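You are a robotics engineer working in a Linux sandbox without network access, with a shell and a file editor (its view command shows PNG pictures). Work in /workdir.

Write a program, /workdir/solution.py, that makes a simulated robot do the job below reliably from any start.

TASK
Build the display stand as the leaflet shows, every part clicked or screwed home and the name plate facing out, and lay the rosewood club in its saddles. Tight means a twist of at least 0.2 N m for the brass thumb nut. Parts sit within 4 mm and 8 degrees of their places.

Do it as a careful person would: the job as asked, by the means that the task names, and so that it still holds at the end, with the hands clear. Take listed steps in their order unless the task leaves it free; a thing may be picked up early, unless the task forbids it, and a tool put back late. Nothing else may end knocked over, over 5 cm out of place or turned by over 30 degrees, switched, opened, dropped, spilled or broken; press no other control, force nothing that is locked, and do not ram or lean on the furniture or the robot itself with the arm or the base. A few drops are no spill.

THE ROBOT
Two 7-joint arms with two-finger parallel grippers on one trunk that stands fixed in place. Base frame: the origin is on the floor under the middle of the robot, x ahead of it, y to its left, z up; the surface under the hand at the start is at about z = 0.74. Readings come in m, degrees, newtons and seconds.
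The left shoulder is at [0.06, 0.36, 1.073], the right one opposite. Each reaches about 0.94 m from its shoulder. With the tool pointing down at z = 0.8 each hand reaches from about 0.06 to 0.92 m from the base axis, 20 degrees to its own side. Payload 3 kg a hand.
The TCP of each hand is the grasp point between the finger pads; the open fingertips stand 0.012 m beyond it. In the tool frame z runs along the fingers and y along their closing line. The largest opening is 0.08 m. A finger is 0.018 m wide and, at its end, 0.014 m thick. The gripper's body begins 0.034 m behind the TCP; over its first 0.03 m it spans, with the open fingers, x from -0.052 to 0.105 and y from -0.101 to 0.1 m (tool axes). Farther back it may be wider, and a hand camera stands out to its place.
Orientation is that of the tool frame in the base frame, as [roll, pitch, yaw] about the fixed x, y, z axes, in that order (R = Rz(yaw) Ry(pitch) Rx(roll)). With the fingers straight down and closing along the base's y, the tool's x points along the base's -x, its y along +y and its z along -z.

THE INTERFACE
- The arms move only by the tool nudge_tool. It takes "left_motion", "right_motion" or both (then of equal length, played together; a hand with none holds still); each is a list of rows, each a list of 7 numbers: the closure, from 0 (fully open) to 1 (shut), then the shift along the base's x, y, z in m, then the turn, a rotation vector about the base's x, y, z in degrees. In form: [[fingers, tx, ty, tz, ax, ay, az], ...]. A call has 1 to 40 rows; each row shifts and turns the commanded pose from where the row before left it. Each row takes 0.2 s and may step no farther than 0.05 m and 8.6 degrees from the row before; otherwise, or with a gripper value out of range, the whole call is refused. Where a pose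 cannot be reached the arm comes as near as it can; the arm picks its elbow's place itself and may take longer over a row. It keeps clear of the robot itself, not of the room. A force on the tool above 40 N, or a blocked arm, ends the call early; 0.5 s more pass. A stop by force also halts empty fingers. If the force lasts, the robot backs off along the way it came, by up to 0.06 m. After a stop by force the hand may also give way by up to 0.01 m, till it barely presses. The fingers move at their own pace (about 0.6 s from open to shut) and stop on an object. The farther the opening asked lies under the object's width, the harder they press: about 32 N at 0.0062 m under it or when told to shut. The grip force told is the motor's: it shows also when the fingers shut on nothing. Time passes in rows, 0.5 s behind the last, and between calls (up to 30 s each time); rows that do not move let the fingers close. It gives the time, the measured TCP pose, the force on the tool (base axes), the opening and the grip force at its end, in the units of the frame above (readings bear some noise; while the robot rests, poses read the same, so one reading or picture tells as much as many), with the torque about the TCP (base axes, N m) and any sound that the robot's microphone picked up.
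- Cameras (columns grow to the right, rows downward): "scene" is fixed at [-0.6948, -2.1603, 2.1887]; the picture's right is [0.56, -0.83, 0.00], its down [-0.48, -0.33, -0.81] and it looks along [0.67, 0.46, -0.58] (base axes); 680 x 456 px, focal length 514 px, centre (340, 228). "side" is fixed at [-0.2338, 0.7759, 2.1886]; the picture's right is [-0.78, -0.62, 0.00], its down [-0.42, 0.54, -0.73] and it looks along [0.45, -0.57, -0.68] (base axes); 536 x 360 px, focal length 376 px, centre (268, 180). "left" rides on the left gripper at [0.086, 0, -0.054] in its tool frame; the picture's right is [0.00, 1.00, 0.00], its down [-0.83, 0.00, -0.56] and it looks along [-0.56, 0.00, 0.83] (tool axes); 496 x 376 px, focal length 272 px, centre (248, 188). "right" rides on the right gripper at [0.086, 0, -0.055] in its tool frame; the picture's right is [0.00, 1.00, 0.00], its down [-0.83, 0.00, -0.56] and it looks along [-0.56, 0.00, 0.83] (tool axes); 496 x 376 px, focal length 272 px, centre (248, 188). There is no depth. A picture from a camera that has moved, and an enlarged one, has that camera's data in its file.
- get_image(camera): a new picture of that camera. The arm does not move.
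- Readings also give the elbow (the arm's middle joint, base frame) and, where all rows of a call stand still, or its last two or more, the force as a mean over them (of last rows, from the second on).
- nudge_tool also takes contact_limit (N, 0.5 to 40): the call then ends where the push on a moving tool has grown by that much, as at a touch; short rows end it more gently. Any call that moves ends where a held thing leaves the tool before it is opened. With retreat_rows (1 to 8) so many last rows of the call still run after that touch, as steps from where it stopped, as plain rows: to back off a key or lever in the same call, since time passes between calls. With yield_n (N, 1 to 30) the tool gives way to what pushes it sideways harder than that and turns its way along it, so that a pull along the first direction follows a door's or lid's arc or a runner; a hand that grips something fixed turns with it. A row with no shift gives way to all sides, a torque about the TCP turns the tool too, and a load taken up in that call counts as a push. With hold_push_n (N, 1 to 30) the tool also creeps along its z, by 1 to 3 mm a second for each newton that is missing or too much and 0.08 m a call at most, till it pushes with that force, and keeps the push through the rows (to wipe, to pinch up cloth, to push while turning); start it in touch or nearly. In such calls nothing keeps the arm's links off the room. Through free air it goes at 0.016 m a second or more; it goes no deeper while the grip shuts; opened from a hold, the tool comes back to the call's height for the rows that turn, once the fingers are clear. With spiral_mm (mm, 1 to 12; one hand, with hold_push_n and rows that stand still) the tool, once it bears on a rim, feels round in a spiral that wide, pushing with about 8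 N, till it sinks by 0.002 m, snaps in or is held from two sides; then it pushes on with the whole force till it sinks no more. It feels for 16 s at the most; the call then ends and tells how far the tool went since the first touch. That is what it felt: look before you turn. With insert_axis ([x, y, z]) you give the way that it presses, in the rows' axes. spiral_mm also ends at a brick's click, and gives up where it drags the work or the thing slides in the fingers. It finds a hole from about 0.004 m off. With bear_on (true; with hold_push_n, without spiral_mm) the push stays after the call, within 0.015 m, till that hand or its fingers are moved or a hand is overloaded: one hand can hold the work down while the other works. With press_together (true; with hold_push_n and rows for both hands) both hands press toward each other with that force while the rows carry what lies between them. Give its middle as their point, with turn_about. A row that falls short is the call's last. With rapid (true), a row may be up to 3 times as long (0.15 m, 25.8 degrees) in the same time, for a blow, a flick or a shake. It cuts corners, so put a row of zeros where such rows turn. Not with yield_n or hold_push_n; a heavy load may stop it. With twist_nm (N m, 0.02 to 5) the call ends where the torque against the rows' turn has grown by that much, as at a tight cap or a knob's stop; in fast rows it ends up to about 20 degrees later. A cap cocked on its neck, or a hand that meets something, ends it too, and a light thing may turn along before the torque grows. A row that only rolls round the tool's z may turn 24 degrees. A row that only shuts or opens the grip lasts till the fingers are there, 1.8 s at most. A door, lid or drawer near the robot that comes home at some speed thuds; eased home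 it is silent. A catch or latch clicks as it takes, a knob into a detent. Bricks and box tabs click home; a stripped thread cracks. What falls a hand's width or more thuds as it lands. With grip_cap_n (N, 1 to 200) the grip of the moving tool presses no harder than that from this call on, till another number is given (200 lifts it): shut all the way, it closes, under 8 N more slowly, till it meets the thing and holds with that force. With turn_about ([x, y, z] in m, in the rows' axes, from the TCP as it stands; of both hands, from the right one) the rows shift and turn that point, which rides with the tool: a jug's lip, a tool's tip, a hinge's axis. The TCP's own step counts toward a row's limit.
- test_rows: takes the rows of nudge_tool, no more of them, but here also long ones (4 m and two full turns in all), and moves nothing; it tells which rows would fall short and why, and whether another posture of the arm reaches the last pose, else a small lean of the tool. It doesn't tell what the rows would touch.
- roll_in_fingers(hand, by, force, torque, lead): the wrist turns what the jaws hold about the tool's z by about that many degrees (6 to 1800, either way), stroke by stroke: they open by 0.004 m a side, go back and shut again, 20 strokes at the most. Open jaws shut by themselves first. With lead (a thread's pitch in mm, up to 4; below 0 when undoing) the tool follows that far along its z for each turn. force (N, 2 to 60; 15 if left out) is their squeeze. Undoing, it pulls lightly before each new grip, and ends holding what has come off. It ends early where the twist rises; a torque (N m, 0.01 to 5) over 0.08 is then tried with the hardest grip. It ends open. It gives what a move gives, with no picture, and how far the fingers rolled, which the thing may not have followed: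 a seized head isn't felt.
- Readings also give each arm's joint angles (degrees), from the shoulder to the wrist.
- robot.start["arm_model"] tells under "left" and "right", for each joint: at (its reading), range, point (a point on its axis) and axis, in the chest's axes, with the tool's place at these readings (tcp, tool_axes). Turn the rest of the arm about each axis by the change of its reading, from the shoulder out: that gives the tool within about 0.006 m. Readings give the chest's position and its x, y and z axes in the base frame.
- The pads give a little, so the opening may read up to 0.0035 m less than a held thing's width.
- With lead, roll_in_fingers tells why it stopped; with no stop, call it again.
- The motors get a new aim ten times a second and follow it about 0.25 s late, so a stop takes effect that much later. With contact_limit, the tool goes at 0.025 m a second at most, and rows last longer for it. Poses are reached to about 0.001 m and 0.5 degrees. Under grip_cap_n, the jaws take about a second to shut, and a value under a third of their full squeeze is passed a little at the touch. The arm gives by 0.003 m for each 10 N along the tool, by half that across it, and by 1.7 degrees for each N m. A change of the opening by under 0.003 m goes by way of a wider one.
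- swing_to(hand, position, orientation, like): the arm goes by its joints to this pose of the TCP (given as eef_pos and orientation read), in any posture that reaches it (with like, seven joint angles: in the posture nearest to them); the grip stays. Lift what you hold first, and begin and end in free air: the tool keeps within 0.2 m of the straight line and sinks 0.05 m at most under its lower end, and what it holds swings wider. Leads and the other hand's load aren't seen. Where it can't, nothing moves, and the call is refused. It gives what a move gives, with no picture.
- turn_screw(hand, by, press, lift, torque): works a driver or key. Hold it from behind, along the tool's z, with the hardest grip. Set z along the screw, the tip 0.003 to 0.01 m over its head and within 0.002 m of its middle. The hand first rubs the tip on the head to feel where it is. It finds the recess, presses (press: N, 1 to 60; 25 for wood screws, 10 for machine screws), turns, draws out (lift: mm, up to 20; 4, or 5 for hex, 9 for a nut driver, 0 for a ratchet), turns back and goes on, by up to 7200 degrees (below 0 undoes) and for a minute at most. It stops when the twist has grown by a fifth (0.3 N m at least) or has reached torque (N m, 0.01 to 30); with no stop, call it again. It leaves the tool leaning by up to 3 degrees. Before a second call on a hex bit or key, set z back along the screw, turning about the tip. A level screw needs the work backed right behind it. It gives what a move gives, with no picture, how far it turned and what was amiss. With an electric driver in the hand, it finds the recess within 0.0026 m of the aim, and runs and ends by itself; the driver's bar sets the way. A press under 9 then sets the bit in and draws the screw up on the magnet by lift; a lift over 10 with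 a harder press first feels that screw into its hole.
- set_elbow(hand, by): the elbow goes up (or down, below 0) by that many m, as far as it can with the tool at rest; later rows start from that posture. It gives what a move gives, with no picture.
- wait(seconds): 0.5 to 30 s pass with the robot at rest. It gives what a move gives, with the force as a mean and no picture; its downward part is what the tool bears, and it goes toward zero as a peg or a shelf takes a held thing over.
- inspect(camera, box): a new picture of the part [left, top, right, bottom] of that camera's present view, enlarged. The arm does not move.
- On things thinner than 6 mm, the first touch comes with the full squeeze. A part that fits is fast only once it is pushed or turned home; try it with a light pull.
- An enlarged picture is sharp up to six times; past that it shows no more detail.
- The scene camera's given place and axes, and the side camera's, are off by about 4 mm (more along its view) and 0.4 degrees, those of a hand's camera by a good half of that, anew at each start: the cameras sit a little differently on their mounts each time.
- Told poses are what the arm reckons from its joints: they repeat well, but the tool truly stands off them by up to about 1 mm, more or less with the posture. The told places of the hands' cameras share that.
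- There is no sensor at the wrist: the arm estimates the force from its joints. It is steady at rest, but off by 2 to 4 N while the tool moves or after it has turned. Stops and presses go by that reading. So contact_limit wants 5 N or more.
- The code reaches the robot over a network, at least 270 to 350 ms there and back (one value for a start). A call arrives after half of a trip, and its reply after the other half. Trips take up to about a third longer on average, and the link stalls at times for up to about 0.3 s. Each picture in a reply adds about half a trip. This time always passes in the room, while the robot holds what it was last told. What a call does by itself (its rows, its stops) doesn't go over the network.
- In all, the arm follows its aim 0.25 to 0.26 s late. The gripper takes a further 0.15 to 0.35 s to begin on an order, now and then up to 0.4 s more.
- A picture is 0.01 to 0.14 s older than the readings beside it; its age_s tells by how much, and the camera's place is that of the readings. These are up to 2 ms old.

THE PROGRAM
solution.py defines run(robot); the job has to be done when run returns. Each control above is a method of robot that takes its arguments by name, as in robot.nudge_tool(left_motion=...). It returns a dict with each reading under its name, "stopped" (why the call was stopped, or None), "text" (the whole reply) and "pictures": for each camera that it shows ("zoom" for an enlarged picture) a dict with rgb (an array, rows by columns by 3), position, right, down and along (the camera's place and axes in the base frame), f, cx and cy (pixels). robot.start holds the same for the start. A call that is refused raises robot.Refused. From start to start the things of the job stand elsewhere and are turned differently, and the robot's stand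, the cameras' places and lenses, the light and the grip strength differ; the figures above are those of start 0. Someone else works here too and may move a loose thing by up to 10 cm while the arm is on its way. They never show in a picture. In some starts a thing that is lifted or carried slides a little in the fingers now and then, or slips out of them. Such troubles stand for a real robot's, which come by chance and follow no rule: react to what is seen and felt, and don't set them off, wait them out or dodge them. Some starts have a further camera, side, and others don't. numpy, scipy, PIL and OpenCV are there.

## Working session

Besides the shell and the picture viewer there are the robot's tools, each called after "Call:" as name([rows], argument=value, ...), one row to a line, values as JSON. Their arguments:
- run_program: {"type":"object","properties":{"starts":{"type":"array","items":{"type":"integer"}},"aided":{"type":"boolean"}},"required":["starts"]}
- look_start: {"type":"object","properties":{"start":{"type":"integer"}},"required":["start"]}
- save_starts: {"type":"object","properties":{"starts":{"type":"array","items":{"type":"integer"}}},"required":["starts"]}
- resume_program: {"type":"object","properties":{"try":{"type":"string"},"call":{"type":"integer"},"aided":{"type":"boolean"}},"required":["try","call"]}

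Start 0 reads:
time_s: 0.0
left_eef_pos: [0.5279, 0.1274, 1.0346]
left_orientation: [180.0, 0.0, 179.9]
left_ft_force: [0.0, 0.0, 0.0]
left_wrist_torque: [0.0, 0.0, 0.0]
left_finger_gap: 0.08
left_grasp_force: 0.2
left_joint angles: [20.6, -2.0, 5.8, 126.6, 0.2, 55.4, 26.2]
left_elbow: [0.1242, 0.3271, 1.3919]
right_eef_pos: [0.4508, -0.2487, 1.0428]
right_orientation: [-180.0, 0.1, 180.0]
right_ft_force: [0.0, 0.0, 0.0]
right_wrist_torque: [0.0, 0.0, 0.0]
right_finger_gap: 0.08
right_grasp_force: 0.0
right_joint angles: [10.4, -22.8, 5.3, 146.8, 2.4, 55.9, 13.9]
right_elbow: [0.0119, -0.3609, 1.3961]
chest position: [0.0, 0.0001, 1.073]
chest axes: [[1.0, -0.0004, 0.0], [0.0004, 1.0, 0.0], [0.0, 0.0, 1.0]]
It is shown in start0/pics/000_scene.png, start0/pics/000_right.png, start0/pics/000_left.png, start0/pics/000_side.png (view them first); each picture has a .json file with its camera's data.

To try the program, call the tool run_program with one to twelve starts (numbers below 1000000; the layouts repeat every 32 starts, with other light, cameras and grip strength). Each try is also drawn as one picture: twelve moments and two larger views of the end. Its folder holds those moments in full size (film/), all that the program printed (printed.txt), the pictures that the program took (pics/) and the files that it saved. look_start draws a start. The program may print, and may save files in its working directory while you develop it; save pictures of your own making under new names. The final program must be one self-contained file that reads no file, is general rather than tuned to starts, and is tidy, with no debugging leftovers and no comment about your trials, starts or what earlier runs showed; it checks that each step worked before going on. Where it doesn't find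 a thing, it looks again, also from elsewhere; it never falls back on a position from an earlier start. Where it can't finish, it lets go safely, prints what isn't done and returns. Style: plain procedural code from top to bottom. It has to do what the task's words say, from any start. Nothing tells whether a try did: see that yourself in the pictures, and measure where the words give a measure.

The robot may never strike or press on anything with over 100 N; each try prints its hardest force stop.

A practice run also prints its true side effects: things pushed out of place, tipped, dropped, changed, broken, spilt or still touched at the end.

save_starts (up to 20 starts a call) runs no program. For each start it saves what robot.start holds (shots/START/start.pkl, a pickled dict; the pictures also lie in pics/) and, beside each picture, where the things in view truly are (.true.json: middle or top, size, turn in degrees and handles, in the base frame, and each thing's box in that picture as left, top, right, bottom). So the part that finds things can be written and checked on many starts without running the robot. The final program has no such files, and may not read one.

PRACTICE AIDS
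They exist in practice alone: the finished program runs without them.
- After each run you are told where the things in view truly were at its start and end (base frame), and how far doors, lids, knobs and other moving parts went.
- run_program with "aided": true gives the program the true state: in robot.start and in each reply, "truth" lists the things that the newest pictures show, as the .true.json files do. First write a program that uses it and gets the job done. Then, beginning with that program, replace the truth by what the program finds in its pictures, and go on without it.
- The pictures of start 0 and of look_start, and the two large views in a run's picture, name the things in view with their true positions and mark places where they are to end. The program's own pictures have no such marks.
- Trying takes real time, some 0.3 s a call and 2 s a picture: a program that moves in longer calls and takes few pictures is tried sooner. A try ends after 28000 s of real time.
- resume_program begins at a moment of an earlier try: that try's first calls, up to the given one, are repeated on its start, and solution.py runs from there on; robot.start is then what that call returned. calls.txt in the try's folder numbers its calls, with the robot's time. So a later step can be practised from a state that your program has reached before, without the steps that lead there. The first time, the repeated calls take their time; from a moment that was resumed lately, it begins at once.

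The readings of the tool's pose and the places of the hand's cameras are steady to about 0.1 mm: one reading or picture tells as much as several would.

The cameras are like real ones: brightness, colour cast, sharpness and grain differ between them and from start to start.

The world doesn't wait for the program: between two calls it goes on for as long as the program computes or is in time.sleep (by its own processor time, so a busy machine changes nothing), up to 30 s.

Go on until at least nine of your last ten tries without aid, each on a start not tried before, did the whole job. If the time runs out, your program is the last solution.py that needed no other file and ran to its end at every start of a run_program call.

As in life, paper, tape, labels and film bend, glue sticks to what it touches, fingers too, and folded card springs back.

```bash
cd /workdir; ls -laR . | head -50; cat start0/pics/*.json; nproc; free -g
```

```text
.:
total 16
drwxr-xr-x  4 agent agent 4096 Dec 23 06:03 .
drwxr-xr-x 22 root  root  4096 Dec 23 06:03 ..
drwxr-xr-x  2 agent agent 4096 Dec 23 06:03 pics
drwxr-xr-x  3 agent agent 4096 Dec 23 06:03 start0

./pics:
total 8
drwxr-xr-x 2 agent agent 4096 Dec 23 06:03 .
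drwxr-xr-x 4 agent agent 4096 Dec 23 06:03 ..

./start0:
total 12
drwxr-xr-x 3 agent agent 4096 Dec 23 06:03 .
drwxr-xr-x 4 agent agent 4096 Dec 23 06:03 ..
drwxr-xr-x 2 agent agent 4096 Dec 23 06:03 pics

./start0/pics:
total 1400
drwxr-xr-x 2 agent agent   4096 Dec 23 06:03 .
drwxr-xr-x 3 agent agent   4096 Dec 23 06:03 ..
-rw-r--r-- 1 agent agent    196 Jan  1  1970 000_left.json
-rw-r--r-- 1 agent agent 260564 Jan  1  1970 000_left.png
-rw-r--r-- 1 agent agent    193 Jan  1  1970 000_right.json
-rw-r--r-- 1 agent agent 301397 Jan  1  1970 000_right.png
-rw-r--r-- 1 agent agent    199 Jan  1  1970 000_scene.json
-rw-r--r-- 1 agent agent 490435 Jan  1  1970 000_scene.png
-rw-r--r-- 1 agent agent    199 Jan  1  1970 000_side.json
-rw-r--r-- 1 agent agent 350236 Jan  1  1970 000_side.png
{"position": [0.4415, 0.1276, 1.0894], "right": [0.0026, 1.0, -0.001], "down": [0.8264, -0.0015, 0.5632], "along": [0.5632, -0.0023, -0.8264], "f": 271.5, "cx": 248.0, "cy": 188.0, "age_s": 0.085}{"position": [0.3653, -0.2492, 1.0973], "right": [0.0011, 1.0, -0.0017], "down": [0.8261, 0.0, 0.5635], "along": [0.5635, -0.002, -0.8261], "f": 271.5, "cx": 248.0, "cy": 188.0, "age_s": 0.102}{"position": [-0.6948, -2.1603, 2.1887], "right": [0.5637, -0.826, 0.0], "down": [-0.4831, -0.3297, -0.8111], "along": [0.6699, 0.4572, -0.5849], "f": 513.6, "cx": 340.0, "cy": 228.0, "age_s": 0.096}{"position": [-0.2338, 0.7759, 2.1886], "right": [-0.7849, -0.6196, 0.0], "down": [-0.4241, 0.5372, -0.729], "along": [0.4517, -0.5722, -0.6845], "f": 375.5, "cx": 268.0, "cy": 180.0, "age_s": 0.072}2
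               total        used        free      shared  buff/cache   available
Mem:               3           0           3           0           0           3
Swap:              0           0           0
```

View /workdir/start0/pics/000_scene.png

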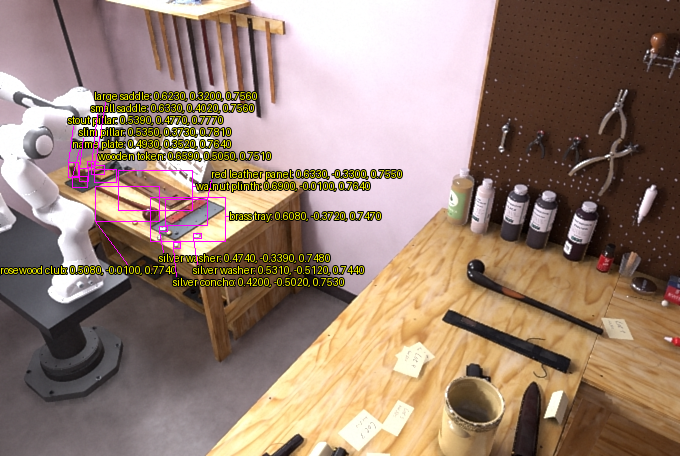

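View /workdir/start0/pics/000_right.png

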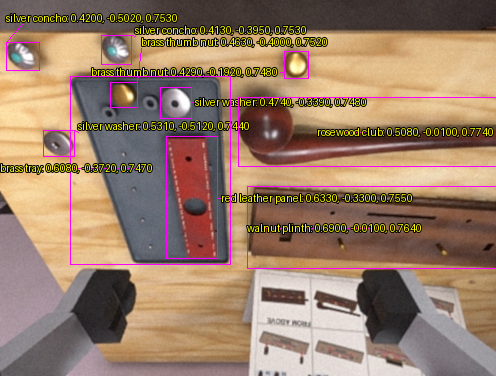

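View /workdir/start0/pics/000_left.png

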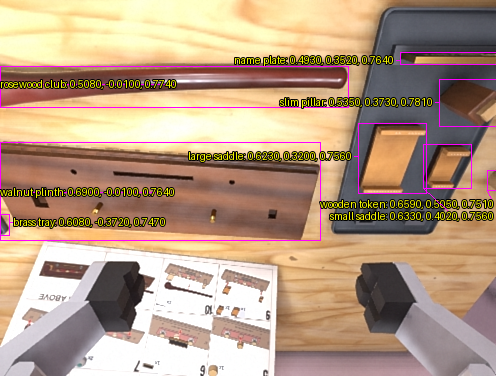

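View /workdir/start0/pics/000_side.png

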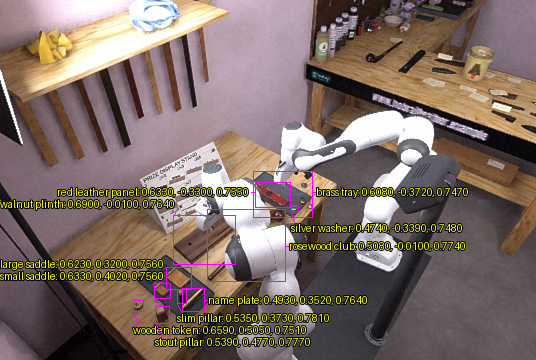

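Call:
save_starts(starts=[0,1,2,3,4,5,6,7,8,9,10,11,12,13,14,15])

```text
shots/0: start.pkl, pics/000_scene.true.json, pics/000_right.true.json, pics/000_left.true.json, pics/000_side.true.json
shots/1: start.pkl, pics/000_scene.true.json, pics/000_right.true.json, pics/000_left.true.json, pics/000_side.true.json
shots/2: start.pkl, pics/000_scene.true.json, pics/000_right.true.json, pics/000_left.true.json, pics/000_side.true.json
shots/3: start.pkl, pics/000_scene.true.json, pics/000_right.true.json, pics/000_left.true.json, pics/000_side.true.json
shots/4: start.pkl, pics/000_scene.true.json, pics/000_right.true.json, pics/000_left.true.json, pics/000_side.true.json
shots/5: start.pkl, pics/000_scene.true.json, pics/000_right.true.json, pics/000_left.true.json, pics/000_side.true.json
shots/6: start.pkl, pics/000_scene.true.json, pics/000_right.true.json, pics/000_left.true.json, pics/000_side.true.json
shots/7: start.pkl, pics/000_scene.true.json, pics/000_right.true.json, pics/000_left.true.json, pics/000_side.true.json
shots/8: start.pkl, pics/000_scene.true.json, pics/000_right.true.json, pics/000_left.true.json, pics/000_side.true.json
shots/9: start.pkl, pics/000_scene.true.json, pics/000_right.true.json, pics/000_left.true.json, pics/000_side.true.json
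shots/10: start.pkl, pics/000_scene.true.json, pics/000_right.true.json, pics/000_left.true.json, pics/000_side.true.json
shots/11: start.pkl, pics/000_scene.true.json, pics/000_right.true.json, pics/000_left.true.json, pics/000_side.true.json
shots/12: start.pkl, pics/000_scene.true.json, pics/000_right.true.json, pics/000_left.true.json, pics/000_side.true.json
shots/13: start.pkl, pics/000_scene.true.json, pics/000_right.true.json, pics/000_left.true.json, pics/000_side.true.json
shots/14: start.pkl, pics/000_scene.true.json, pics/000_right.true.json, pics/000_left.true.json, pics/000_side.true.json
shots/15: start.pkl, pics/000_scene.true.json, pics/000_right.true.json, pics/000_left.true.json, pics/000_side.true.json
```

```bash
cd /workdir; ls shots/0 shots/0/pics; cat shots/0/pics/000_scene.true.json; echo; cat shots/0/pics/000_right.true.json; python3 -c "
import pickle
d=pickle.load(open('shots/0/start.pkl','rb'))
for k,v in d.items():
    if k!='pictures': print(k,':',v)
print({k:list(v.keys()) for k,v in d['pictures'].items()})
"; python3 -c "import cv2,scipy,numpy,sys;print(cv2.__version__,scipy.__version__,numpy.__version__,sys.version)"; pip list 2>/dev/null
```

```text
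shots/0:
pics
start.pkl

shots/0/pics:
000_left.json
000_left.png
000_left.true.json
000_right.json
000_right.png
000_right.true.json
000_scene.json
000_scene.png
000_scene.true.json
000_side.json
000_side.png
000_side.true.json
{"time_s": 0.0, "things": [{"name": "walnut plinth", "centre": [0.69, -0.01, 0.764], "size": [0.47, 0.14, 0.048], "yaw": -94.0, "tilt": 0, "foot_top_z": [0.74, 0.788], "box": [118, 170, 192, 210]}, {"name": "red leather panel", "centre": [0.633, -0.33, 0.755], "size": [0.23, 0.052, 0.008], "yaw": 0.0, "tilt": 0, "foot_top_z": [0.751, 0.759], "box": [165, 199, 207, 225]}, {"name": "wooden token", "centre": [0.659, 0.505, 0.751], "size": [0.036, 0.036, 0.022], "yaw": 173.0, "tilt": 0, "foot_top_z": [0.74, 0.762], "box": [87, 161, 94, 167]}, {"name": "silver washer", "centre": [0.474, -0.339, 0.748], "size": [0.036, 0.036, 0.009], "yaw": -89.0, "tilt": 0, "foot_top_z": [0.744, 0.753], "box": [159, 226, 167, 231]}, {"name": "name plate", "centre": [0.493, 0.352, 0.764], "size": [0.11, 0.006, 0.04], "yaw": -90.0, "tilt": 0, "foot_top_z": [0.744, 0.784], "box": [72, 176, 87, 187]}, {"name": "silver washer", "centre": [0.531, -0.512, 0.744], "size": [0.036, 0.036, 0.009], "yaw": -38.0, "tilt": 0, "foot_top_z": [0.74, 0.749], "box": [193, 233, 201, 238]}, {"name": "rosewood club", "centre": [0.508, -0.01, 0.774], "size": [0.499, 0.09, 0.07], "yaw": -90.0, "tilt": 0, "foot_top_z": [0.737, 0.81], "box": [95, 186, 159, 221]}, {"name": "slim pillar", "centre": [0.535, 0.373, 0.781], "size": [0.024, 0.03, 0.074], "yaw": 56.0, "tilt": 0, "foot_top_z": [0.744, 0.818], "box": [79, 168, 88, 181]}, {"name": "brass thumb nut", "centre": [0.463, -0.4, 0.752], "size": [0.027, 0.027, 0.017], "yaw": -9.0, "tilt": 0, "foot_top_z": [0.744, 0.761]}, {"name": "brass thumb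 nut", "centre": [0.429, -0.192, 0.748], "size": [0.027, 0.027, 0.017], "yaw": 115.0, "tilt": 0, "foot_top_z": [0.74, 0.757]}, {"name": "silver concho", "centre": [0.413, -0.395, 0.753], "size": [0.028, 0.028, 0.027], "yaw": 25.0, "tilt": 0, "foot_top_z": [0.74, 0.767]}, {"name": "stout pillar", "centre": [0.539, 0.477, 0.777], "size": [0.032, 0.04, 0.074], "yaw": -26.0, "tilt": 0, "foot_top_z": [0.74, 0.814], "box": [68, 162, 78, 177]}, {"name": "small saddle", "centre": [0.633, 0.402, 0.756], "size": [0.03, 0.058, 0.025], "yaw": -90.0, "tilt": 0, "foot_top_z": [0.744, 0.769], "box": [91, 165, 104, 174]}, {"name": "silver concho", "centre": [0.42, -0.502, 0.753], "size": [0.028, 0.028, 0.027], "yaw": 46.0, "tilt": 0, "foot_top_z": [0.74, 0.767], "box": [173, 242, 180, 248]}, {"name": "large saddle", "centre": [0.623, 0.32, 0.756], "size": [0.056, 0.096, 0.025], "yaw": -90.0, "tilt": 0, "foot_top_z": [0.744, 0.769], "box": [94, 169, 116, 182]}, {"name": "brass tray", "centre": [0.608, -0.372, 0.747], "size": [0.18, 0.33, 0.015], "yaw": -90.0, "tilt": 0, "foot_top_z": [0.74, 0.755], "box": [150, 197, 225, 241]}]}
{"time_s": 0.0, "things": [{"name": "walnut plinth", "centre": [0.69, -0.01, 0.764], "size": [0.47, 0.14, 0.048], "yaw": -94.0, "tilt": 0, "foot_top_z": [0.74, 0.788], "box": [247, 186, 496, 268]}, {"name": "red leather panel", "centre": [0.633, -0.33, 0.755], "size": [0.23, 0.052, 0.008], "yaw": 0.0, "tilt": 0, "foot_top_z": [0.751, 0.759], "box": [166, 136, 217, 258]}, {"name": "wooden token", "centre": [0.659, 0.505, 0.751], "size": [0.036, 0.036, 0.022], "yaw": 173.0, "tilt": 0, "foot_top_z": [0.74, 0.762]}, {"name": "silver washer", "centre": [0.474, -0.339, 0.748], "size": [0.036, 0.036, 0.009], "yaw": -89.0, "tilt": 0, "foot_top_z": [0.744, 0.753], "box":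 [160, 87, 191, 118]}, {"name": "name plate", "centre": [0.493, 0.352, 0.764], "size": [0.11, 0.006, 0.04], "yaw": -90.0, "tilt": 0, "foot_top_z": [0.744, 0.784]}, {"name": "silver washer", "centre": [0.531, -0.512, 0.744], "size": [0.036, 0.036, 0.009], "yaw": -38.0, "tilt": 0, "foot_top_z": [0.74, 0.749], "box": [43, 130, 74, 156]}, {"name": "rosewood club", "centre": [0.508, -0.01, 0.774], "size": [0.499, 0.09, 0.07], "yaw": -90.0, "tilt": 0, "foot_top_z": [0.737, 0.81], "box": [238, 97, 496, 166]}, {"name": "slim pillar", "centre": [0.535, 0.373, 0.781], "size": [0.024, 0.03, 0.074], "yaw": 56.0, "tilt": 0, "foot_top_z": [0.744, 0.818]}, {"name": "brass thumb nut", "centre": [0.463, -0.4, 0.752], "size": [0.027, 0.027, 0.017], "yaw": -9.0, "tilt": 0, "foot_top_z": [0.744, 0.761], "box": [110, 82, 137, 107]}, {"name": "brass thumb nut", "centre": [0.429, -0.192, 0.748], "size": [0.027, 0.027, 0.017], "yaw": 115.0, "tilt": 0, "foot_top_z": [0.74, 0.757], "box": [284, 51, 308, 78]}, {"name": "silver concho", "centre": [0.413, -0.395, 0.753], "size": [0.028, 0.028, 0.027], "yaw": 25.0, "tilt": 0, "foot_top_z": [0.74, 0.767], "box": [101, 35, 131, 64]}, {"name": "stout pillar", "centre": [0.539, 0.477, 0.777], "size": [0.032, 0.04, 0.074], "yaw": -26.0, "tilt": 0, "foot_top_z": [0.74, 0.814]}, {"name": "small saddle", "centre": [0.633, 0.402, 0.756], "size": [0.03, 0.058, 0.025], "yaw": -90.0, "tilt": 0, "foot_top_z": [0.744, 0.769]}, {"name": "silver concho", "centre": [0.42, -0.502, 0.753], "size": [0.028, 0.028, 0.027], "yaw": 46.0, "tilt": 0, "foot_top_z": [0.74, 0.767], "box": [6, 42, 39, 70]}, {"name": "large saddle", "centre": [0.623, 0.32, 0.756], "size": [0.056, 0.096, 0.025], "yaw": -90.0, "tilt": 0, "foot_top_z": [0.744, 0.769]}, {"name": "brass tray", "centre":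 [0.608, -0.372, 0.747], "size": [0.18, 0.33, 0.015], "yaw": -90.0, "tilt": 0, "foot_top_z": [0.74, 0.755], "box": [70, 76, 230, 264]}]}stopped : None
text : time_s: 0.0
left_eef_pos: [0.5279, 0.1274, 1.0346]
left_orientation: [180.0, 0.0, 179.9]
left_ft_force: [0.0, 0.0, 0.0]
left_wrist_torque: [0.0, 0.0, 0.0]
left_finger_gap: 0.08
left_grasp_force: 0.2
left_joint angles: [20.6, -2.0, 5.8, 126.6, 0.2, 55.4, 26.2]
left_elbow: [0.1242, 0.3271, 1.3919]
right_eef_pos: [0.4508, -0.2487, 1.0428]
right_orientation: [-180.0, 0.1, 180.0]
right_ft_force: [0.0, 0.0, 0.0]
right_wrist_torque: [0.0, 0.0, 0.0]
right_finger_gap: 0.08
right_grasp_force: 0.0
right_joint angles: [10.4, -22.8, 5.3, 146.8, 2.4, 55.9, 13.9]
right_elbow: [0.0119, -0.3609, 1.3961]
chest position: [0.0, 0.0001, 1.073]
chest axes: [[1.0, -0.0004, 0.0], [0.0004, 1.0, 0.0], [0.0, 0.0, 1.0]]
time_s : 0.0
left_eef_pos : [0.5279, 0.1274, 1.0346]
left_orientation : [180.0, 0.0, 179.9]
left_ft_force : [0.0, 0.0, 0.0]
left_wrist_torque : [0.0, 0.0, 0.0]
left_finger_gap : 0.08
left_grasp_force : 0.2
left_joint angles : [20.6, -2.0, 5.8, 126.6, 0.2, 55.4, 26.2]
left_elbow : [0.1242, 0.3271, 1.3919]
right_eef_pos : [0.4508, -0.2487, 1.0428]
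right_orientation : [-180.0, 0.1, 180.0]
right_ft_force : [0.0, 0.0, 0.0]
right_wrist_torque : [0.0, 0.0, 0.0]
right_finger_gap : 0.08
right_grasp_force : 0.0
right_joint angles : [10.4, -22.8, 5.3, 146.8, 2.4, 55.9, 13.9]
right_elbow : [0.0119, -0.3609, 1.3961]
chest position : [0.0, 0.0001, 1.073]
chest axes : [[1.0, -0.0004, 0.0], [0.0004, 1.0, 0.0], [0.0, 0.0, 1.0]]
arm_model : {'left': {'at': [20.56, -2.0, 5.83, 126.6, 0.21, 55.36, 26.21], 'range': [[-164.0, 164.0], [-99.0, 99.0], [-164.0, 164.0], [6.0, 174.0], [-164.0, 164.0], [-33.0, 179.0], [-209.0, 119.0]], 'point': [[0.06, 0.36, 0.0], [0.06, 0.36, 0.0], [0.0497, 0.3639, 0.3158], [0.1235, 0.3272, 0.3187], [0.4489, 0.1664, 0.1685], [0.4489, 0.1664, 0.1685], [0.5279, 0.1275, 0.0615]], 'axis': [[0.0, 0.0, -1.0], [0.3511, 0.9363, 0.0], [0.0327, -0.0123, -0.9994], [0.4444, 0.8958, 0.0035], [-0.7382, 0.364, 0.5679], [0.4426, 0.8967, 0.0006], [-0.0008, -0.0003, 1.0]], 'slides': [False, False, False, False, False, False, False], 'tcp': [0.5279, 0.1275, -0.0385], 'tool_axes': [[-1.0, 0.0009, -0.0008], [0.0009, 1.0, 0.0003], [0.0008, 0.0003, -1.0]]}, 'right': {'at': [10.42, -22.84, 5.33, 146.78, 2.45, 55.94, 13.94], 'range': [[-164.0, 164.0], [-99.0, 99.0], [-164.0, 164.0], [6.0, 174.0], [-164.0, 164.0], [-33.0, 179.0], [-209.0, 119.0]], 'point': [[0.06, -0.36, 0.0], [0.06, -0.36, 0.0], [-0.0606, -0.3822, 0.2912], [0.0124, -0.361, 0.3231], [0.3653, -0.2697, 0.1767], [0.3653, -0.2697, 0.1767], [0.4508, -0.2485, 0.0698]], 'axis': [[0.0, 0.0, 1.0], [-0.1809, 0.9835, 0.0], [-0.3818, -0.0702, 0.9216], [-0.2643, 0.9638, -0.0361], [0.8046, 0.1997, -0.5592], [-0.2414, 0.9704, -0.0007], [0.0011, -0.0005, -1.0]], 'slides': [False, False, False, False, False, False, False], 'tcp': [0.4509, -0.2485, -0.0302], 'tool_axes': [[-1.0, -0.0004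, -0.0011], [-0.0004, 1.0, -0.0005], [0.0011, -0.0005, -1.0]]}}
{'scene': ['position', 'right', 'down', 'along', 'f', 'cx', 'cy', 'age_s', 'rgb'], 'right': ['position', 'right', 'down', 'along', 'f', 'cx', 'cy', 'age_s', 'rgb'], 'left': ['position', 'right', 'down', 'along', 'f', 'cx', 'cy', 'age_s', 'rgb'], 'side': ['position', 'right', 'down', 'along', 'f', 'cx', 'cy', 'age_s', 'rgb']}
4.12.0 1.16.1 2.3.5 3.13.15 (main, Aug  5 2026, 12:25:43) [GCC 15.3.0]
```

Call:
save_starts(starts=[16,17,18,19,20,21,22,23,24,25,26,27,28,29,30,31])

```text
shots/16: start.pkl, pics/000_scene.true.json, pics/000_right.true.json, pics/000_left.true.json, pics/000_side.true.json
shots/17: start.pkl, pics/000_scene.true.json, pics/000_right.true.json, pics/000_left.true.json, pics/000_side.true.json
shots/18: start.pkl, pics/000_scene.true.json, pics/000_right.true.json, pics/000_left.true.json, pics/000_side.true.json
shots/19: start.pkl, pics/000_scene.true.json, pics/000_right.true.json, pics/000_left.true.json, pics/000_side.true.json
shots/20: start.pkl, pics/000_scene.true.json, pics/000_right.true.json, pics/000_left.true.json, pics/000_side.true.json
shots/21: start.pkl, pics/000_scene.true.json, pics/000_right.true.json, pics/000_left.true.json, pics/000_side.true.json
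shots/22: start.pkl, pics/000_scene.true.json, pics/000_right.true.json, pics/000_left.true.json, pics/000_side.true.json
shots/23: start.pkl, pics/000_scene.true.json, pics/000_right.true.json, pics/000_left.true.json, pics/000_side.true.json
shots/24: start.pkl, pics/000_scene.true.json, pics/000_right.true.json, pics/000_left.true.json, pics/000_side.true.json
shots/25: start.pkl, pics/000_scene.true.json, pics/000_right.true.json, pics/000_left.true.json, pics/000_side.true.json
shots/26: start.pkl, pics/000_scene.true.json, pics/000_right.true.json, pics/000_left.true.json, pics/000_side.true.json
shots/27: start.pkl, pics/000_scene.true.json, pics/000_right.true.json, pics/000_left.true.json, pics/000_side.true.json
shots/28: start.pkl, pics/000_scene.true.json, pics/000_right.true.json, pics/000_left.true.json, pics/000_side.true.json
shots/29: start.pkl, pics/000_scene.true.json, pics/000_right.true.json, pics/000_left.true.json, pics/000_side.true.json
shots/30: start.pkl, pics/000_scene.true.json, pics/000_right.true.json, pics/000_left.true.json, pics/000_side.true.json
shots/31: start.pkl, pics/000_scene.true.json, pics/000_right.true.json, pics/000_left.true.json, pics/000_side.true.json
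```

```bash
cd /workdir; cat > tab.py <<'E'
import json,pickle,collections
import numpy as np
D=collections.defaultdict(list)
for s in range(32):
    t=json.load(open(f'shots/{s}/pics/000_scene.true.json'))
    d=pickle.load(open(f'shots/{s}/start.pkl','rb'))
    print(s,d['left_eef_pos'],d['right_eef_pos'],d['chest position'],list(d['pictures']),d['pictures']['left']['f'],d['pictures']['left']['rgb'].shape,len(t['things']))
    for th in t['things']:
        D[th['name']].append((s,th['centre'],th['size'],th['yaw'],th['tilt'],th['foot_top_z']))
for k,v in D.items():
    print(k,len(v))
    for x in v[:14]: print('   ',*x)
E
python3 tab.py
```

```text
0 [0.5279, 0.1274, 1.0346] [0.4508, -0.2487, 1.0428] [0.0, 0.0001, 1.073] ['scene', 'right', 'left', 'side'] 271.5 (376, 496, 3) 16
1 [0.5875, 0.1992, 1.092] [0.4379, -0.2951, 1.0204] [0.0, 0.0, 1.073] ['scene', 'right', 'left', 'side'] 271.5 (376, 496, 3) 16
2 [0.4503, 0.3384, 1.0418] [0.5485, -0.1744, 1.0383] [0.0002, -0.0001, 1.0729] ['scene', 'right', 'left', 'side'] 271.5 (376, 496, 3) 16
3 [0.5849, 0.2926, 0.9957] [0.5309, -0.2332, 1.0547] [0.0, -0.0001, 1.0731] ['scene', 'right', 'left', 'side'] 271.5 (376, 496, 3) 16
4 [0.5086, 0.1646, 1.0051] [0.5691, -0.2993, 0.9913] [-0.0001, 0.0, 1.073] ['scene', 'right', 'left', 'side'] 271.5 (376, 496, 3) 16
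5 [0.5618, 0.232, 1.0136] [0.527, -0.2502, 1.0591] [-0.0, 0.0, 1.073] ['scene', 'right', 'left', 'side'] 271.5 (376, 496, 3) 16
6 [0.6015, 0.1384, 1.0609] [0.5524, -0.4132, 0.993] [0.0, 0.0, 1.0729] ['scene', 'right', 'left', 'side'] 271.5 (376, 496, 3) 16
7 [0.4972, 0.1622, 1.0778] [0.4623, -0.2482, 1.0597] [0.0001, -0.0, 1.0731] ['scene', 'right', 'left', 'side'] 271.5 (376, 496, 3) 16
8 [0.6164, 0.1987, 1.064] [0.5681, -0.2689, 1.081] [-0.0, -0.0001, 1.073] ['scene', 'right', 'left', 'side'] 271.5 (376, 496, 3) 16
9 [0.6427, 0.1517, 1.0806] [0.5258, -0.2827, 1.0531] [0.0, -0.0001, 1.0729] ['scene', 'right', 'left', 'side'] 271.5 (376, 496, 3) 16
10 [0.5118, 0.1565, 0.9917] [0.5842, -0.3474, 1.0672] [-0.0, -0.0001, 1.073] ['scene', 'right', 'left', 'side'] 271.5 (376, 496, 3) 16
11 [0.5234, 0.3555, 1.0909] [0.51, -0.1143, 1.0266] [0.0001, -0.0002, 1.0732] ['scene', 'right', 'left', 'side'] 271.5 (376, 496, 3) 16
12 [0.6164, 0.1589, 1.0001] [0.4819, -0.2779, 0.9919] [0.0003, 0.0002, 1.0729] ['scene', 'right', 'left', 'side'] 271.5 (376, 496, 3) 16
13 [0.5929, 0.3032, 1.0437] [0.6166, -0.1989, 1.0403] [0.0002, 0.0002, 1.073] ['scene', 'right', 'left', 'side'] 271.5 (376, 496, 3) 16
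14 [0.6632, 0.2023, 1.0285] [0.566, -0.3523, 1.06] [-0.0, 0.0001, 1.073] ['scene', 'right', 'left', 'side'] 271.5 (376, 496, 3) 16
15 [0.5196, 0.3356, 0.9985] [0.5179, -0.1306, 1.0754] [-0.0, 0.0001, 1.0731] ['scene', 'right', 'left', 'side'] 271.5 (376, 496, 3) 16
16 [0.5061, 0.3565, 1.0547] [0.5055, -0.1703, 1.052] [-0.0001, -0.0001, 1.073] ['scene', 'right', 'left', 'side'] 271.5 (376, 496, 3) 16
17 [0.5188, 0.2623, 1.0552] [0.502, -0.2098, 1.0663] [0.0, -0.0, 1.0731] ['scene', 'right', 'left', 'side'] 271.5 (376, 496, 3) 16
18 [0.5951, 0.2152, 0.9998] [0.508, -0.162, 1.0329] [0.0001, -0.0001, 1.073] ['scene', 'right', 'left', 'side'] 271.5 (376, 496, 3) 16
19 [0.4998, 0.1468, 1.0544] [0.5487, -0.299, 1.0719] [0.0001, 0.0002, 1.0731] ['scene', 'right', 'left', 'side'] 271.5 (376, 496, 3) 16
20 [0.6365, 0.1918, 1.0577] [0.5143, -0.3096, 1.0369] [0.0001, 0.0001, 1.0731] ['scene', 'right', 'left', 'side'] 271.5 (376, 496, 3) 15
21 [0.5968, 0.3248, 1.0398] [0.66, -0.1758, 1.063] [0.0, -0.0001, 1.073] ['scene', 'right', 'left', 'side'] 271.5 (376, 496, 3) 16
22 [0.5089, 0.2674, 1.0668] [0.5451, -0.2257, 1.022] [-0.0, -0.0001, 1.0729] ['scene', 'right', 'left', 'side'] 271.5 (376, 496, 3) 16
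23 [0.5279, 0.1898, 1.0368] [0.4914, -0.2778, 1.0477] [-0.0, -0.0001, 1.0729] ['scene', 'right', 'left', 'side'] 271.5 (376, 496, 3) 16
24 [0.5342, 0.1514, 1.0528] [0.5812, -0.2461, 1.0537] [0.0002, 0.0001, 1.073] ['scene', 'right', 'left', 'side'] 271.5 (376, 496, 3) 16
25 [0.6265, 0.2182, 1.0811] [0.4692, -0.2224, 1.045] [0.0001, -0.0001, 1.073] ['scene', 'right', 'left', 'side'] 271.5 (376, 496, 3) 16
26 [0.4875, 0.2417, 1.0773] [0.549, -0.2357, 1.0625] [0.0, -0.0001, 1.073] ['scene', 'right', 'left', 'side'] 271.5 (376, 496, 3) 16
27 [0.5589, 0.2427, 0.99] [0.6338, -0.1667, 1.0414] [-0.0002, -0.0001, 1.073] ['scene', 'right', 'left', 'side'] 271.5 (376, 496, 3) 16
28 [0.6284, 0.2554, 1.0833] [0.5251, -0.3459, 1.0155] [-0.0001, -0.0001, 1.073] ['scene', 'right', 'left', 'side'] 271.5 (376, 496, 3) 16
29 [0.5968, 0.2294, 1.088] [0.5415, -0.2268, 1.0832] [-0.0003, -0.0, 1.073] ['scene', 'right', 'left', 'side'] 271.5 (376, 496, 3) 16
30 [0.5185, 0.1527, 1.0104] [0.5704, -0.3522, 1.0018] [0.0, 0.0001, 1.0729] ['scene', 'right', 'left', 'side'] 271.5 (376, 496, 3) 16
31 [0.4092, 0.0367, 1.072] [0.4818, -0.4002, 1.09] [-0.0001, 0.0001, 1.073] ['scene', 'right', 'left', 'side'] 271.5 (376, 496, 3) 16
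walnut plinth 32
    0 [0.69, -0.01, 0.764] [0.47, 0.14, 0.048] -94.0 0 [0.74, 0.788]
    1 [0.718, -0.06, 0.764] [0.47, 0.14, 0.048] -90.0 0 [0.74, 0.788]
    2 [0.593, 0.138, 0.764] [0.47, 0.14, 0.048] -91.0 0 [0.74, 0.788]
    3 [0.703, 0.034, 0.764] [0.47, 0.14, 0.048] -87.0 0 [0.74, 0.788]
    4 [0.658, 0.031, 0.764] [0.47, 0.14, 0.048] -91.0 0 [0.74, 0.788]
    5 [0.726, 0.06, 0.764] [0.47, 0.14, 0.048] -88.0 0 [0.74, 0.788]
    6 [0.722, -0.022, 0.764] [0.47, 0.14, 0.048] -88.0 0 [0.74, 0.788]
    7 [0.784, -0.02, 0.764] [0.47, 0.14, 0.048] -84.0 0 [0.74, 0.788]
    8 [0.614, 0.048, 0.764] [0.47, 0.14, 0.048] -92.0 0 [0.74, 0.788]
    9 [0.659, 0.011, 0.764] [0.47, 0.14, 0.048] -95.0 0 [0.74, 0.788]
    10 [0.719, 0.043, 0.764] [0.47, 0.14, 0.048] -95.0 0 [0.74, 0.788]
    11 [0.683, 0.132, 0.764] [0.47, 0.14, 0.048] -95.0 0 [0.74, 0.788]
    12 [0.71, -0.005, 0.764] [0.47, 0.14, 0.048] -89.0 0 [0.74, 0.788]
    13 [0.813, 0.146, 0.764] [0.47, 0.14, 0.048] -91.0 0 [0.74, 0.788]
red leather panel 32
    0 [0.633, -0.33, 0.755] [0.23, 0.052, 0.008] 0.0 0 [0.751, 0.759]
    1 [0.683, -0.38, 0.755] [0.23, 0.052, 0.008] 0.0 0 [0.751, 0.759]
    2 [0.583, -0.18, 0.755] [0.23, 0.052, 0.008] 0.0 0 [0.751, 0.759]
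    3 [0.683, -0.28, 0.755] [0.23, 0.052, 0.008] 0.0 0 [0.751, 0.759]
    4 [0.633, -0.28, 0.755] [0.23, 0.052, 0.008] 0.0 0 [0.751, 0.759]
    5 [0.683, -0.28, 0.755] [0.23, 0.052, 0.008] 0.0 0 [0.751, 0.759]
    6 [0.683, -0.33, 0.755] [0.23, 0.052, 0.008] 0.0 0 [0.751, 0.759]
    7 [0.733, -0.33, 0.755] [0.23, 0.052, 0.008] 0.0 0 [0.751, 0.759]
    8 [0.583, -0.28, 0.755] [0.23, 0.052, 0.008] 0.0 0 [0.751, 0.759]
    9 [0.633, -0.33, 0.755] [0.23, 0.052, 0.008] 0.0 0 [0.751, 0.759]
    10 [0.683, -0.28, 0.755] [0.23, 0.052, 0.008] 0.0 0 [0.751, 0.759]
    11 [0.636, -0.175, 0.755] [0.23, 0.052, 0.008] -1.0 0 [0.751, 0.759]
    12 [0.683, -0.33, 0.755] [0.23, 0.052, 0.008] 0.0 0 [0.751, 0.759]
    13 [0.786, -0.178, 0.755] [0.23, 0.052, 0.008] 0.0 0 [0.751, 0.759]
wooden token 31
    0 [0.659, 0.505, 0.751] [0.036, 0.036, 0.022] 173.0 0 [0.74, 0.762]
    1 [0.474, 0.31, 0.751] [0.036, 0.036, 0.022] 36.0 0 [0.74, 0.762]
    2 [0.503, 0.673, 0.751] [0.036, 0.036, 0.022] -104.0 0 [0.74, 0.762]
    3 [0.635, 0.565, 0.751] [0.036, 0.036, 0.022] 88.0 0 [0.74, 0.762]
    4 [0.545, 0.425, 0.755] [0.036, 0.036, 0.022] -10.0 0 [0.744, 0.766]
    5 [0.584, 0.353, 0.755] [0.036, 0.036, 0.022] 180.0 0 [0.744, 0.766]
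    6 [0.912, 0.507, 0.751] [0.036, 0.036, 0.022] -33.0 0 [0.74, 0.762]
    7 [0.517, 0.208, 0.751] [0.036, 0.036, 0.022] 163.0 0 [0.74, 0.762]
    8 [0.474, 0.546, 0.751] [0.036, 0.036, 0.022] 82.0 0 [0.74, 0.762]
    9 [0.583, 0.509, 0.751] [0.036, 0.036, 0.022] -150.0 0 [0.74, 0.762]
    10 [0.587, 0.342, 0.755] [0.036, 0.036, 0.022] -13.0 0 [0.744, 0.766]
    11 [0.422, 0.525, 0.751] [0.036, 0.036, 0.022] -162.0 0 [0.74, 0.762]
    12 [0.671, 0.506, 0.751] [0.036, 0.036, 0.022] -35.0 0 [0.74, 0.762]
    13 [0.875, 0.637, 0.751] [0.036, 0.036, 0.022] -156.0 0 [0.74, 0.762]
silver washer 64
    0 [0.474, -0.339, 0.748] [0.036, 0.036, 0.009] -89.0 0 [0.744, 0.753]
    0 [0.531, -0.512, 0.744] [0.036, 0.036, 0.009] -38.0 0 [0.74, 0.749]
    1 [0.824, -0.311, 0.744] [0.036, 0.036, 0.009] -105.0 0 [0.74, 0.749]
    1 [0.808, -0.563, 0.744] [0.036, 0.036, 0.009] -49.0 0 [0.74, 0.749]
    2 [0.73, -0.01, 0.744] [0.036, 0.036, 0.009] 103.0 0 [0.74, 0.749]
    2 [0.583, -0.365, 0.744] [0.036, 0.036, 0.009] -114.0 0 [0.74, 0.749]
    3 [0.775, -0.465, 0.744] [0.036, 0.036, 0.009] 92.0 0 [0.74, 0.749]
    3 [0.86, -0.215, 0.744] [0.036, 0.036, 0.009] -34.0 0 [0.74, 0.749]
    4 [0.778, -0.21, 0.744] [0.036, 0.036, 0.009] 49.0 0 [0.74, 0.749]
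    4 [0.659, -0.457, 0.744] [0.036, 0.036, 0.009] 21.0 0 [0.74, 0.749]
    5 [0.542, -0.448, 0.744] [0.036, 0.036, 0.009] -171.0 0 [0.74, 0.749]
    5 [0.708, -0.467, 0.744] [0.036, 0.036, 0.009] 39.0 0 [0.74, 0.749]
    6 [0.865, -0.436, 0.744] [0.036, 0.036, 0.009] 46.0 0 [0.74, 0.749]
    6 [0.926, -0.36, 0.744] [0.036, 0.036, 0.009] 139.0 0 [0.74, 0.749]
name plate 32
    0 [0.493, 0.352, 0.764] [0.11, 0.006, 0.04] -90.0 0 [0.744, 0.784]
    1 [0.541, 0.319, 0.764] [0.11, 0.006, 0.04] -94.0 0 [0.744, 0.784]
    2 [0.429, 0.494, 0.764] [0.11, 0.006, 0.04] -90.0 0 [0.744, 0.784]
    3 [0.543, 0.402, 0.764] [0.11, 0.006, 0.04] -90.0 0 [0.744, 0.784]
    4 [0.502, 0.415, 0.764] [0.11, 0.006, 0.04] -94.0 0 [0.744, 0.784]
    5 [0.543, 0.402, 0.764] [0.11, 0.006, 0.04] -90.0 0 [0.744, 0.784]
    6 [0.543, 0.352, 0.764] [0.11, 0.006, 0.04] -90.0 0 [0.744, 0.784]
    7 [0.593, 0.352, 0.764] [0.11, 0.006, 0.04] -90.0 0 [0.744, 0.784]
    8 [0.443, 0.402, 0.764] [0.11, 0.006, 0.04] -90.0 0 [0.744, 0.784]
    9 [0.493, 0.352, 0.764] [0.11, 0.006, 0.04] -90.0 0 [0.744, 0.784]
    10 [0.542, 0.39, 0.764] [0.11, 0.006, 0.04] -90.0 0 [0.744, 0.784]
    11 [0.493, 0.502, 0.764] [0.11, 0.006, 0.04] -90.0 0 [0.744, 0.784]
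    12 [0.543, 0.352, 0.764] [0.11, 0.006, 0.04] -90.0 0 [0.744, 0.784]
    13 [0.643, 0.502, 0.764] [0.11, 0.006, 0.04] -90.0 0 [0.744, 0.784]
rosewood club 32
    0 [0.508, -0.01, 0.774] [0.499, 0.09, 0.07] -90.0 0 [0.737, 0.81]
    1 [0.546, -0.067, 0.774] [0.499, 0.09, 0.07] -90.0 0 [0.737, 0.81]
    2 [0.458, 0.14, 0.774] [0.499, 0.09, 0.07] -90.0 0 [0.737, 0.81]
    3 [0.558, 0.04, 0.774] [0.499, 0.09, 0.07] -90.0 0 [0.737, 0.81]
    4 [0.485, 0.042, 0.774] [0.499, 0.09, 0.07] -91.0 0 [0.737, 0.81]
    5 [0.556, 0.048, 0.774] [0.499, 0.09, 0.07] -90.0 0 [0.737, 0.81]
    6 [0.54, -0.007, 0.774] [0.499, 0.09, 0.07] -90.0 0 [0.737, 0.81]
    7 [0.608, -0.01, 0.774] [0.499, 0.09, 0.07] -90.0 0 [0.737, 0.81]
    8 [0.452, 0.044, 0.774] [0.499, 0.09, 0.07] -91.0 0 [0.737, 0.81]
    9 [0.5, -0.017, 0.774] [0.499, 0.09, 0.07] -90.0 0 [0.737, 0.81]
    10 [0.54, 0.037, 0.774] [0.499, 0.09, 0.07] -89.0 0 [0.737, 0.81]
    11 [0.482, 0.151, 0.774] [0.499, 0.09, 0.07] -89.0 0 [0.737, 0.81]
    12 [0.543, -0.014, 0.774] [0.499, 0.09, 0.07] -88.0 0 [0.737, 0.81]
    13 [0.658, 0.14, 0.774] [0.499, 0.09, 0.07] -90.0 0 [0.737, 0.81]
slim pillar 32
    0 [0.535, 0.373, 0.781] [0.024, 0.03, 0.074] 56.0 0 [0.744, 0.818]
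    1 [0.883, 0.23, 0.777] [0.024, 0.03, 0.074] -24.0 0 [0.74, 0.814]
    2 [0.769, 0.397, 0.777] [0.024, 0.03, 0.074] 102.0 0 [0.74, 0.814]
    3 [0.831, 0.156, 0.777] [0.024, 0.03, 0.074] -10.0 0 [0.74, 0.814]
    4 [0.762, 0.573, 0.777] [0.024, 0.03, 0.074] -22.0 0 [0.74, 0.814]
    5 [0.688, 0.534, 0.777] [0.024, 0.03, 0.074] 63.0 0 [0.74, 0.814]
    6 [0.733, 0.539, 0.777] [0.024, 0.03, 0.074] 84.0 0 [0.74, 0.814]
    7 [0.626, 0.333, 0.781] [0.024, 0.03, 0.074] -84.0 0 [0.744, 0.818]
    8 [0.502, 0.465, 0.781] [0.024, 0.03, 0.074] -173.0 0 [0.744, 0.818]
    9 [0.794, 0.233, 0.777] [0.024, 0.03, 0.074] -98.0 0 [0.74, 0.814]
    10 [0.752, 0.569, 0.777] [0.024, 0.03, 0.074] 25.0 0 [0.74, 0.814]
    11 [0.532, 0.518, 0.781] [0.024, 0.03, 0.074] -5.0 0 [0.744, 0.818]
    12 [0.844, 0.501, 0.777] [0.024, 0.03, 0.074] 55.0 0 [0.74, 0.814]
    13 [0.694, 0.479, 0.781] [0.024, 0.03, 0.074] 95.0 0 [0.744, 0.818]
brass thumb nut 62
    0 [0.463, -0.4, 0.752] [0.027, 0.027, 0.017] -9.0 0 [0.744, 0.761]
    0 [0.429, -0.192, 0.748] [0.027, 0.027, 0.017] 115.0 0 [0.74, 0.757]
    1 [0.465, -0.234, 0.748] [0.027, 0.027, 0.017] -122.0 0 [0.74, 0.757]
    1 [0.464, -0.483, 0.748] [0.027, 0.027, 0.017] 97.0 0 [0.74, 0.757]
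    2 [0.754, -0.147, 0.748] [0.027, 0.027, 0.017] -46.0 0 [0.74, 0.757]
    2 [0.378, -0.241, 0.748] [0.027, 0.027, 0.017] -47.0 0 [0.74, 0.757]
    3 [0.722, -0.45, 0.748] [0.027, 0.027, 0.017] 102.0 0 [0.74, 0.757]
    3 [0.475, -0.201, 0.748] [0.027, 0.027, 0.017] 161.0 0 [0.74, 0.757]
    4 [0.733, -0.375, 0.752] [0.027, 0.027, 0.017] -34.0 0 [0.744, 0.761]
    4 [0.723, -0.465, 0.748] [0.027, 0.027, 0.017] -83.0 0 [0.74, 0.757]
    5 [0.82, -0.439, 0.748] [0.027, 0.027, 0.017] 104.0 0 [0.74, 0.757]
    5 [0.756, -0.348, 0.752] [0.027, 0.027, 0.017] 55.0 0 [0.744, 0.761]
    6 [0.843, -0.186, 0.748] [0.027, 0.027, 0.017] 144.0 0 [0.74, 0.757]
    6 [0.692, -0.507, 0.748] [0.027, 0.027, 0.017] 80.0 0 [0.74, 0.757]
silver concho 58
    0 [0.413, -0.395, 0.753] [0.028, 0.028, 0.027] 25.0 0 [0.74, 0.767]
    0 [0.42, -0.502, 0.753] [0.028, 0.028, 0.027] 46.0 0 [0.74, 0.767]
    1 [0.519, -0.574, 0.753] [0.028, 0.028, 0.027] -151.0 0 [0.74, 0.767]
    1 [0.872, -0.419, 0.753] [0.028, 0.028, 0.027] 65.0 0 [0.74, 0.767]
    2 [0.465, -0.372, 0.753] [0.028, 0.028, 0.027] 58.0 0 [0.74, 0.767]
    3 [0.532, -0.449, 0.753] [0.028, 0.028, 0.027] 151.0 0 [0.74, 0.767]
    3 [0.59, -0.483, 0.753] [0.028, 0.028, 0.027] 0.0 0 [0.74, 0.767]
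    4 [0.473, -0.459, 0.753] [0.028, 0.028, 0.027] -119.0 0 [0.74, 0.767]
    4 [0.567, -0.456, 0.753] [0.028, 0.028, 0.027] 115.0 0 [0.74, 0.767]
    5 [0.639, -0.359, 0.757] [0.028, 0.028, 0.027] 102.0 0 [0.744, 0.771]
    5 [0.469, -0.229, 0.753] [0.028, 0.028, 0.027] 43.0 0 [0.74, 0.767]
    6 [0.609, -0.443, 0.757] [0.028, 0.028, 0.027] 176.0 0 [0.744, 0.771]
    6 [0.537, -0.308, 0.757] [0.028, 0.028, 0.027] 177.0 0 [0.744, 0.771]
    7 [0.573, -0.319, 0.757] [0.028, 0.028, 0.027] 150.0 0 [0.744, 0.771]
stout pillar 32
    0 [0.539, 0.477, 0.777] [0.032, 0.04, 0.074] -26.0 0 [0.74, 0.814]
    1 [0.825, 0.147, 0.777] [0.032, 0.04, 0.074] 88.0 0 [0.74, 0.814]
    2 [0.659, 0.459, 0.782] [0.032, 0.04, 0.074] -90.0 0 [0.745, 0.819]
    3 [0.602, 0.442, 0.781] [0.032, 0.04, 0.074] -4.0 0 [0.744, 0.818]
    4 [0.773, 0.276, 0.777] [0.032, 0.04, 0.074] 82.0 0 [0.74, 0.814]
    5 [0.773, 0.367, 0.782] [0.032, 0.04, 0.074] -90.0 0 [0.745, 0.819]
    6 [0.773, 0.317, 0.782] [0.032, 0.04, 0.074] -90.0 0 [0.745, 0.819]
    7 [0.729, 0.516, 0.777] [0.032, 0.04, 0.074] -82.0 0 [0.74, 0.814]
    8 [0.375, 0.444, 0.778] [0.032, 0.04, 0.074] -134.0 7 [0.739, 0.816]
    9 [0.429, 0.334, 0.778] [0.032, 0.04, 0.074] 68.0 4 [0.739, 0.816]
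    10 [0.811, 0.538, 0.777] [0.032, 0.04, 0.074] -106.0 0 [0.74, 0.814]
    11 [0.723, 0.467, 0.782] [0.032, 0.04, 0.074] -90.0 0 [0.745, 0.819]
    12 [0.773, 0.317, 0.782] [0.032, 0.04, 0.074] -90.0 0 [0.745, 0.819]
    13 [0.934, 0.218, 0.777] [0.032, 0.04, 0.074] -16.0 0 [0.74, 0.814]
small saddle 32
    0 [0.633, 0.402, 0.756] [0.03, 0.058, 0.025] -90.0 0 [0.744, 0.769]
    1 [0.653, 0.444, 0.752] [0.03, 0.058, 0.025] -79.0 0 [0.74, 0.765]
    2 [0.753, 0.598, 0.752] [0.03, 0.058, 0.025] 113.0 0 [0.74, 0.765]
    3 [0.83, 0.576, 0.752] [0.03, 0.058, 0.025] 8.0 0 [0.74, 0.765]
    4 [0.772, 0.169, 0.752] [0.03, 0.058, 0.025] 15.0 0 [0.74, 0.765]
    5 [0.829, 0.551, 0.752] [0.03, 0.058, 0.025] 55.0 0 [0.74, 0.765]
    6 [0.527, 0.486, 0.752] [0.03, 0.058, 0.025] 67.0 0 [0.74, 0.765]
    7 [0.733, 0.402, 0.756] [0.03, 0.058, 0.025] -90.0 0 [0.744, 0.769]
    8 [0.769, 0.555, 0.752] [0.03, 0.058, 0.025] -79.0 0 [0.74, 0.765]
    9 [0.829, 0.389, 0.752] [0.03, 0.058, 0.025] 55.0 0 [0.74, 0.765]
    10 [0.896, 0.386, 0.752] [0.03, 0.058, 0.025] 168.0 0 [0.74, 0.765]
    11 [0.643, 0.621, 0.752] [0.03, 0.058, 0.025] -106.0 0 [0.74, 0.765]
    12 [0.683, 0.402, 0.756] [0.03, 0.058, 0.025] -90.0 0 [0.744, 0.769]
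    13 [0.639, 0.629, 0.752] [0.03, 0.058, 0.025] -87.0 0 [0.74, 0.765]
large saddle 32
    0 [0.623, 0.32, 0.756] [0.056, 0.096, 0.025] -90.0 0 [0.744, 0.769]
    1 [0.668, 0.279, 0.756] [0.056, 0.096, 0.025] -94.0 0 [0.744, 0.769]
    2 [0.559, 0.462, 0.756] [0.056, 0.096, 0.025] -90.0 0 [0.744, 0.769]
    3 [0.673, 0.37, 0.756] [0.056, 0.096, 0.025] -90.0 0 [0.744, 0.769]
    4 [0.63, 0.373, 0.756] [0.056, 0.096, 0.025] -94.0 0 [0.744, 0.769]
    5 [0.673, 0.37, 0.756] [0.056, 0.096, 0.025] -90.0 0 [0.744, 0.769]
    6 [0.673, 0.32, 0.756] [0.056, 0.096, 0.025] -90.0 0 [0.744, 0.769]
    7 [0.723, 0.32, 0.756] [0.056, 0.096, 0.025] -90.0 0 [0.744, 0.769]
    8 [0.573, 0.37, 0.756] [0.056, 0.096, 0.025] -90.0 0 [0.744, 0.769]
    9 [0.701, 0.523, 0.752] [0.056, 0.096, 0.025] -100.0 0 [0.74, 0.765]
    10 [0.673, 0.358, 0.756] [0.056, 0.096, 0.025] -90.0 0 [0.744, 0.769]
    11 [0.623, 0.47, 0.756] [0.056, 0.096, 0.025] -90.0 0 [0.744, 0.769]
    12 [0.673, 0.32, 0.756] [0.056, 0.096, 0.025] -90.0 0 [0.744, 0.769]
    13 [0.773, 0.47, 0.756] [0.056, 0.096, 0.025] -90.0 0 [0.744, 0.769]
brass tray 27
    0 [0.608, -0.372, 0.747] [0.18, 0.33, 0.015] -90.0 0 [0.74, 0.755]
    2 [0.558, -0.222, 0.747] [0.18, 0.33, 0.015] -90.0 0 [0.74, 0.755]
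    4 [0.608, -0.322, 0.747] [0.18, 0.33, 0.015] -90.0 0 [0.74, 0.755]
    6 [0.658, -0.372, 0.747] [0.18, 0.33, 0.015] -90.0 0 [0.74, 0.755]
    7 [0.708, -0.372, 0.747] [0.18, 0.33, 0.015] -90.0 0 [0.74, 0.755]
    8 [0.558, -0.322, 0.747] [0.18, 0.33, 0.015] -90.0 0 [0.74, 0.755]
    9 [0.608, -0.372, 0.747] [0.18, 0.33, 0.015] -90.0 0 [0.74, 0.755]
    10 [0.658, -0.322, 0.747] [0.18, 0.33, 0.015] -90.0 0 [0.74, 0.755]
    11 [0.611, -0.217, 0.747] [0.18, 0.33, 0.015] -91.0 0 [0.74, 0.755]
    12 [0.658, -0.372, 0.747] [0.18, 0.33, 0.015] -90.0 0 [0.74, 0.755]
    13 [0.761, -0.22, 0.747] [0.18, 0.33, 0.015] -90.0 0 [0.74, 0.755]
    14 [0.558, -0.322, 0.747] [0.18, 0.33, 0.015] -90.0 0 [0.74, 0.755]
    15 [0.558, -0.222, 0.747] [0.18, 0.33, 0.015] -90.0 0 [0.74, 0.755]
    16 [0.608, -0.222, 0.747] [0.18, 0.33, 0.015] -90.0 0 [0.74, 0.755]
pillar tray 11
    1 [0.655, 0.312, 0.748] [0.17, 0.32, 0.016] -94.0 0 [0.74, 0.756]
    2 [0.544, 0.494, 0.748] [0.17, 0.32, 0.016] -90.0 0 [0.74, 0.756]
    3 [0.658, 0.402, 0.748] [0.17, 0.32, 0.016] -90.0 0 [0.74, 0.756]
    5 [0.658, 0.402, 0.748] [0.17, 0.32, 0.016] -90.0 0 [0.74, 0.756]
    8 [0.558, 0.402, 0.748] [0.17, 0.32, 0.016] -90.0 0 [0.74, 0.756]
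    15 [0.558, 0.502, 0.748] [0.17, 0.32, 0.016] -90.0 0 [0.74, 0.756]
    17 [0.608, 0.402, 0.748] [0.17, 0.32, 0.016] -90.0 0 [0.74, 0.756]
    19 [0.6, 0.345, 0.748] [0.17, 0.32, 0.016] -91.0 0 [0.74, 0.756]
    20 [0.508, 0.352, 0.748] [0.17, 0.32, 0.016] -90.0 0 [0.74, 0.756]
    25 [0.654, 0.358, 0.748] [0.17, 0.32, 0.016] -93.0 0 [0.74, 0.756]
    27 [0.608, 0.452, 0.748] [0.17, 0.32, 0.016] -90.0 0 [0.74, 0.756]
leaflet 2
    14 [0.878, 0.04, 0.873] [0.42, 0.193, 0.265] -90.0 0 [0.74, 1.005]
    20 [0.825, -0.012, 0.873] [0.42, 0.193, 0.265] -86.0 0 [0.74, 1.005]
```

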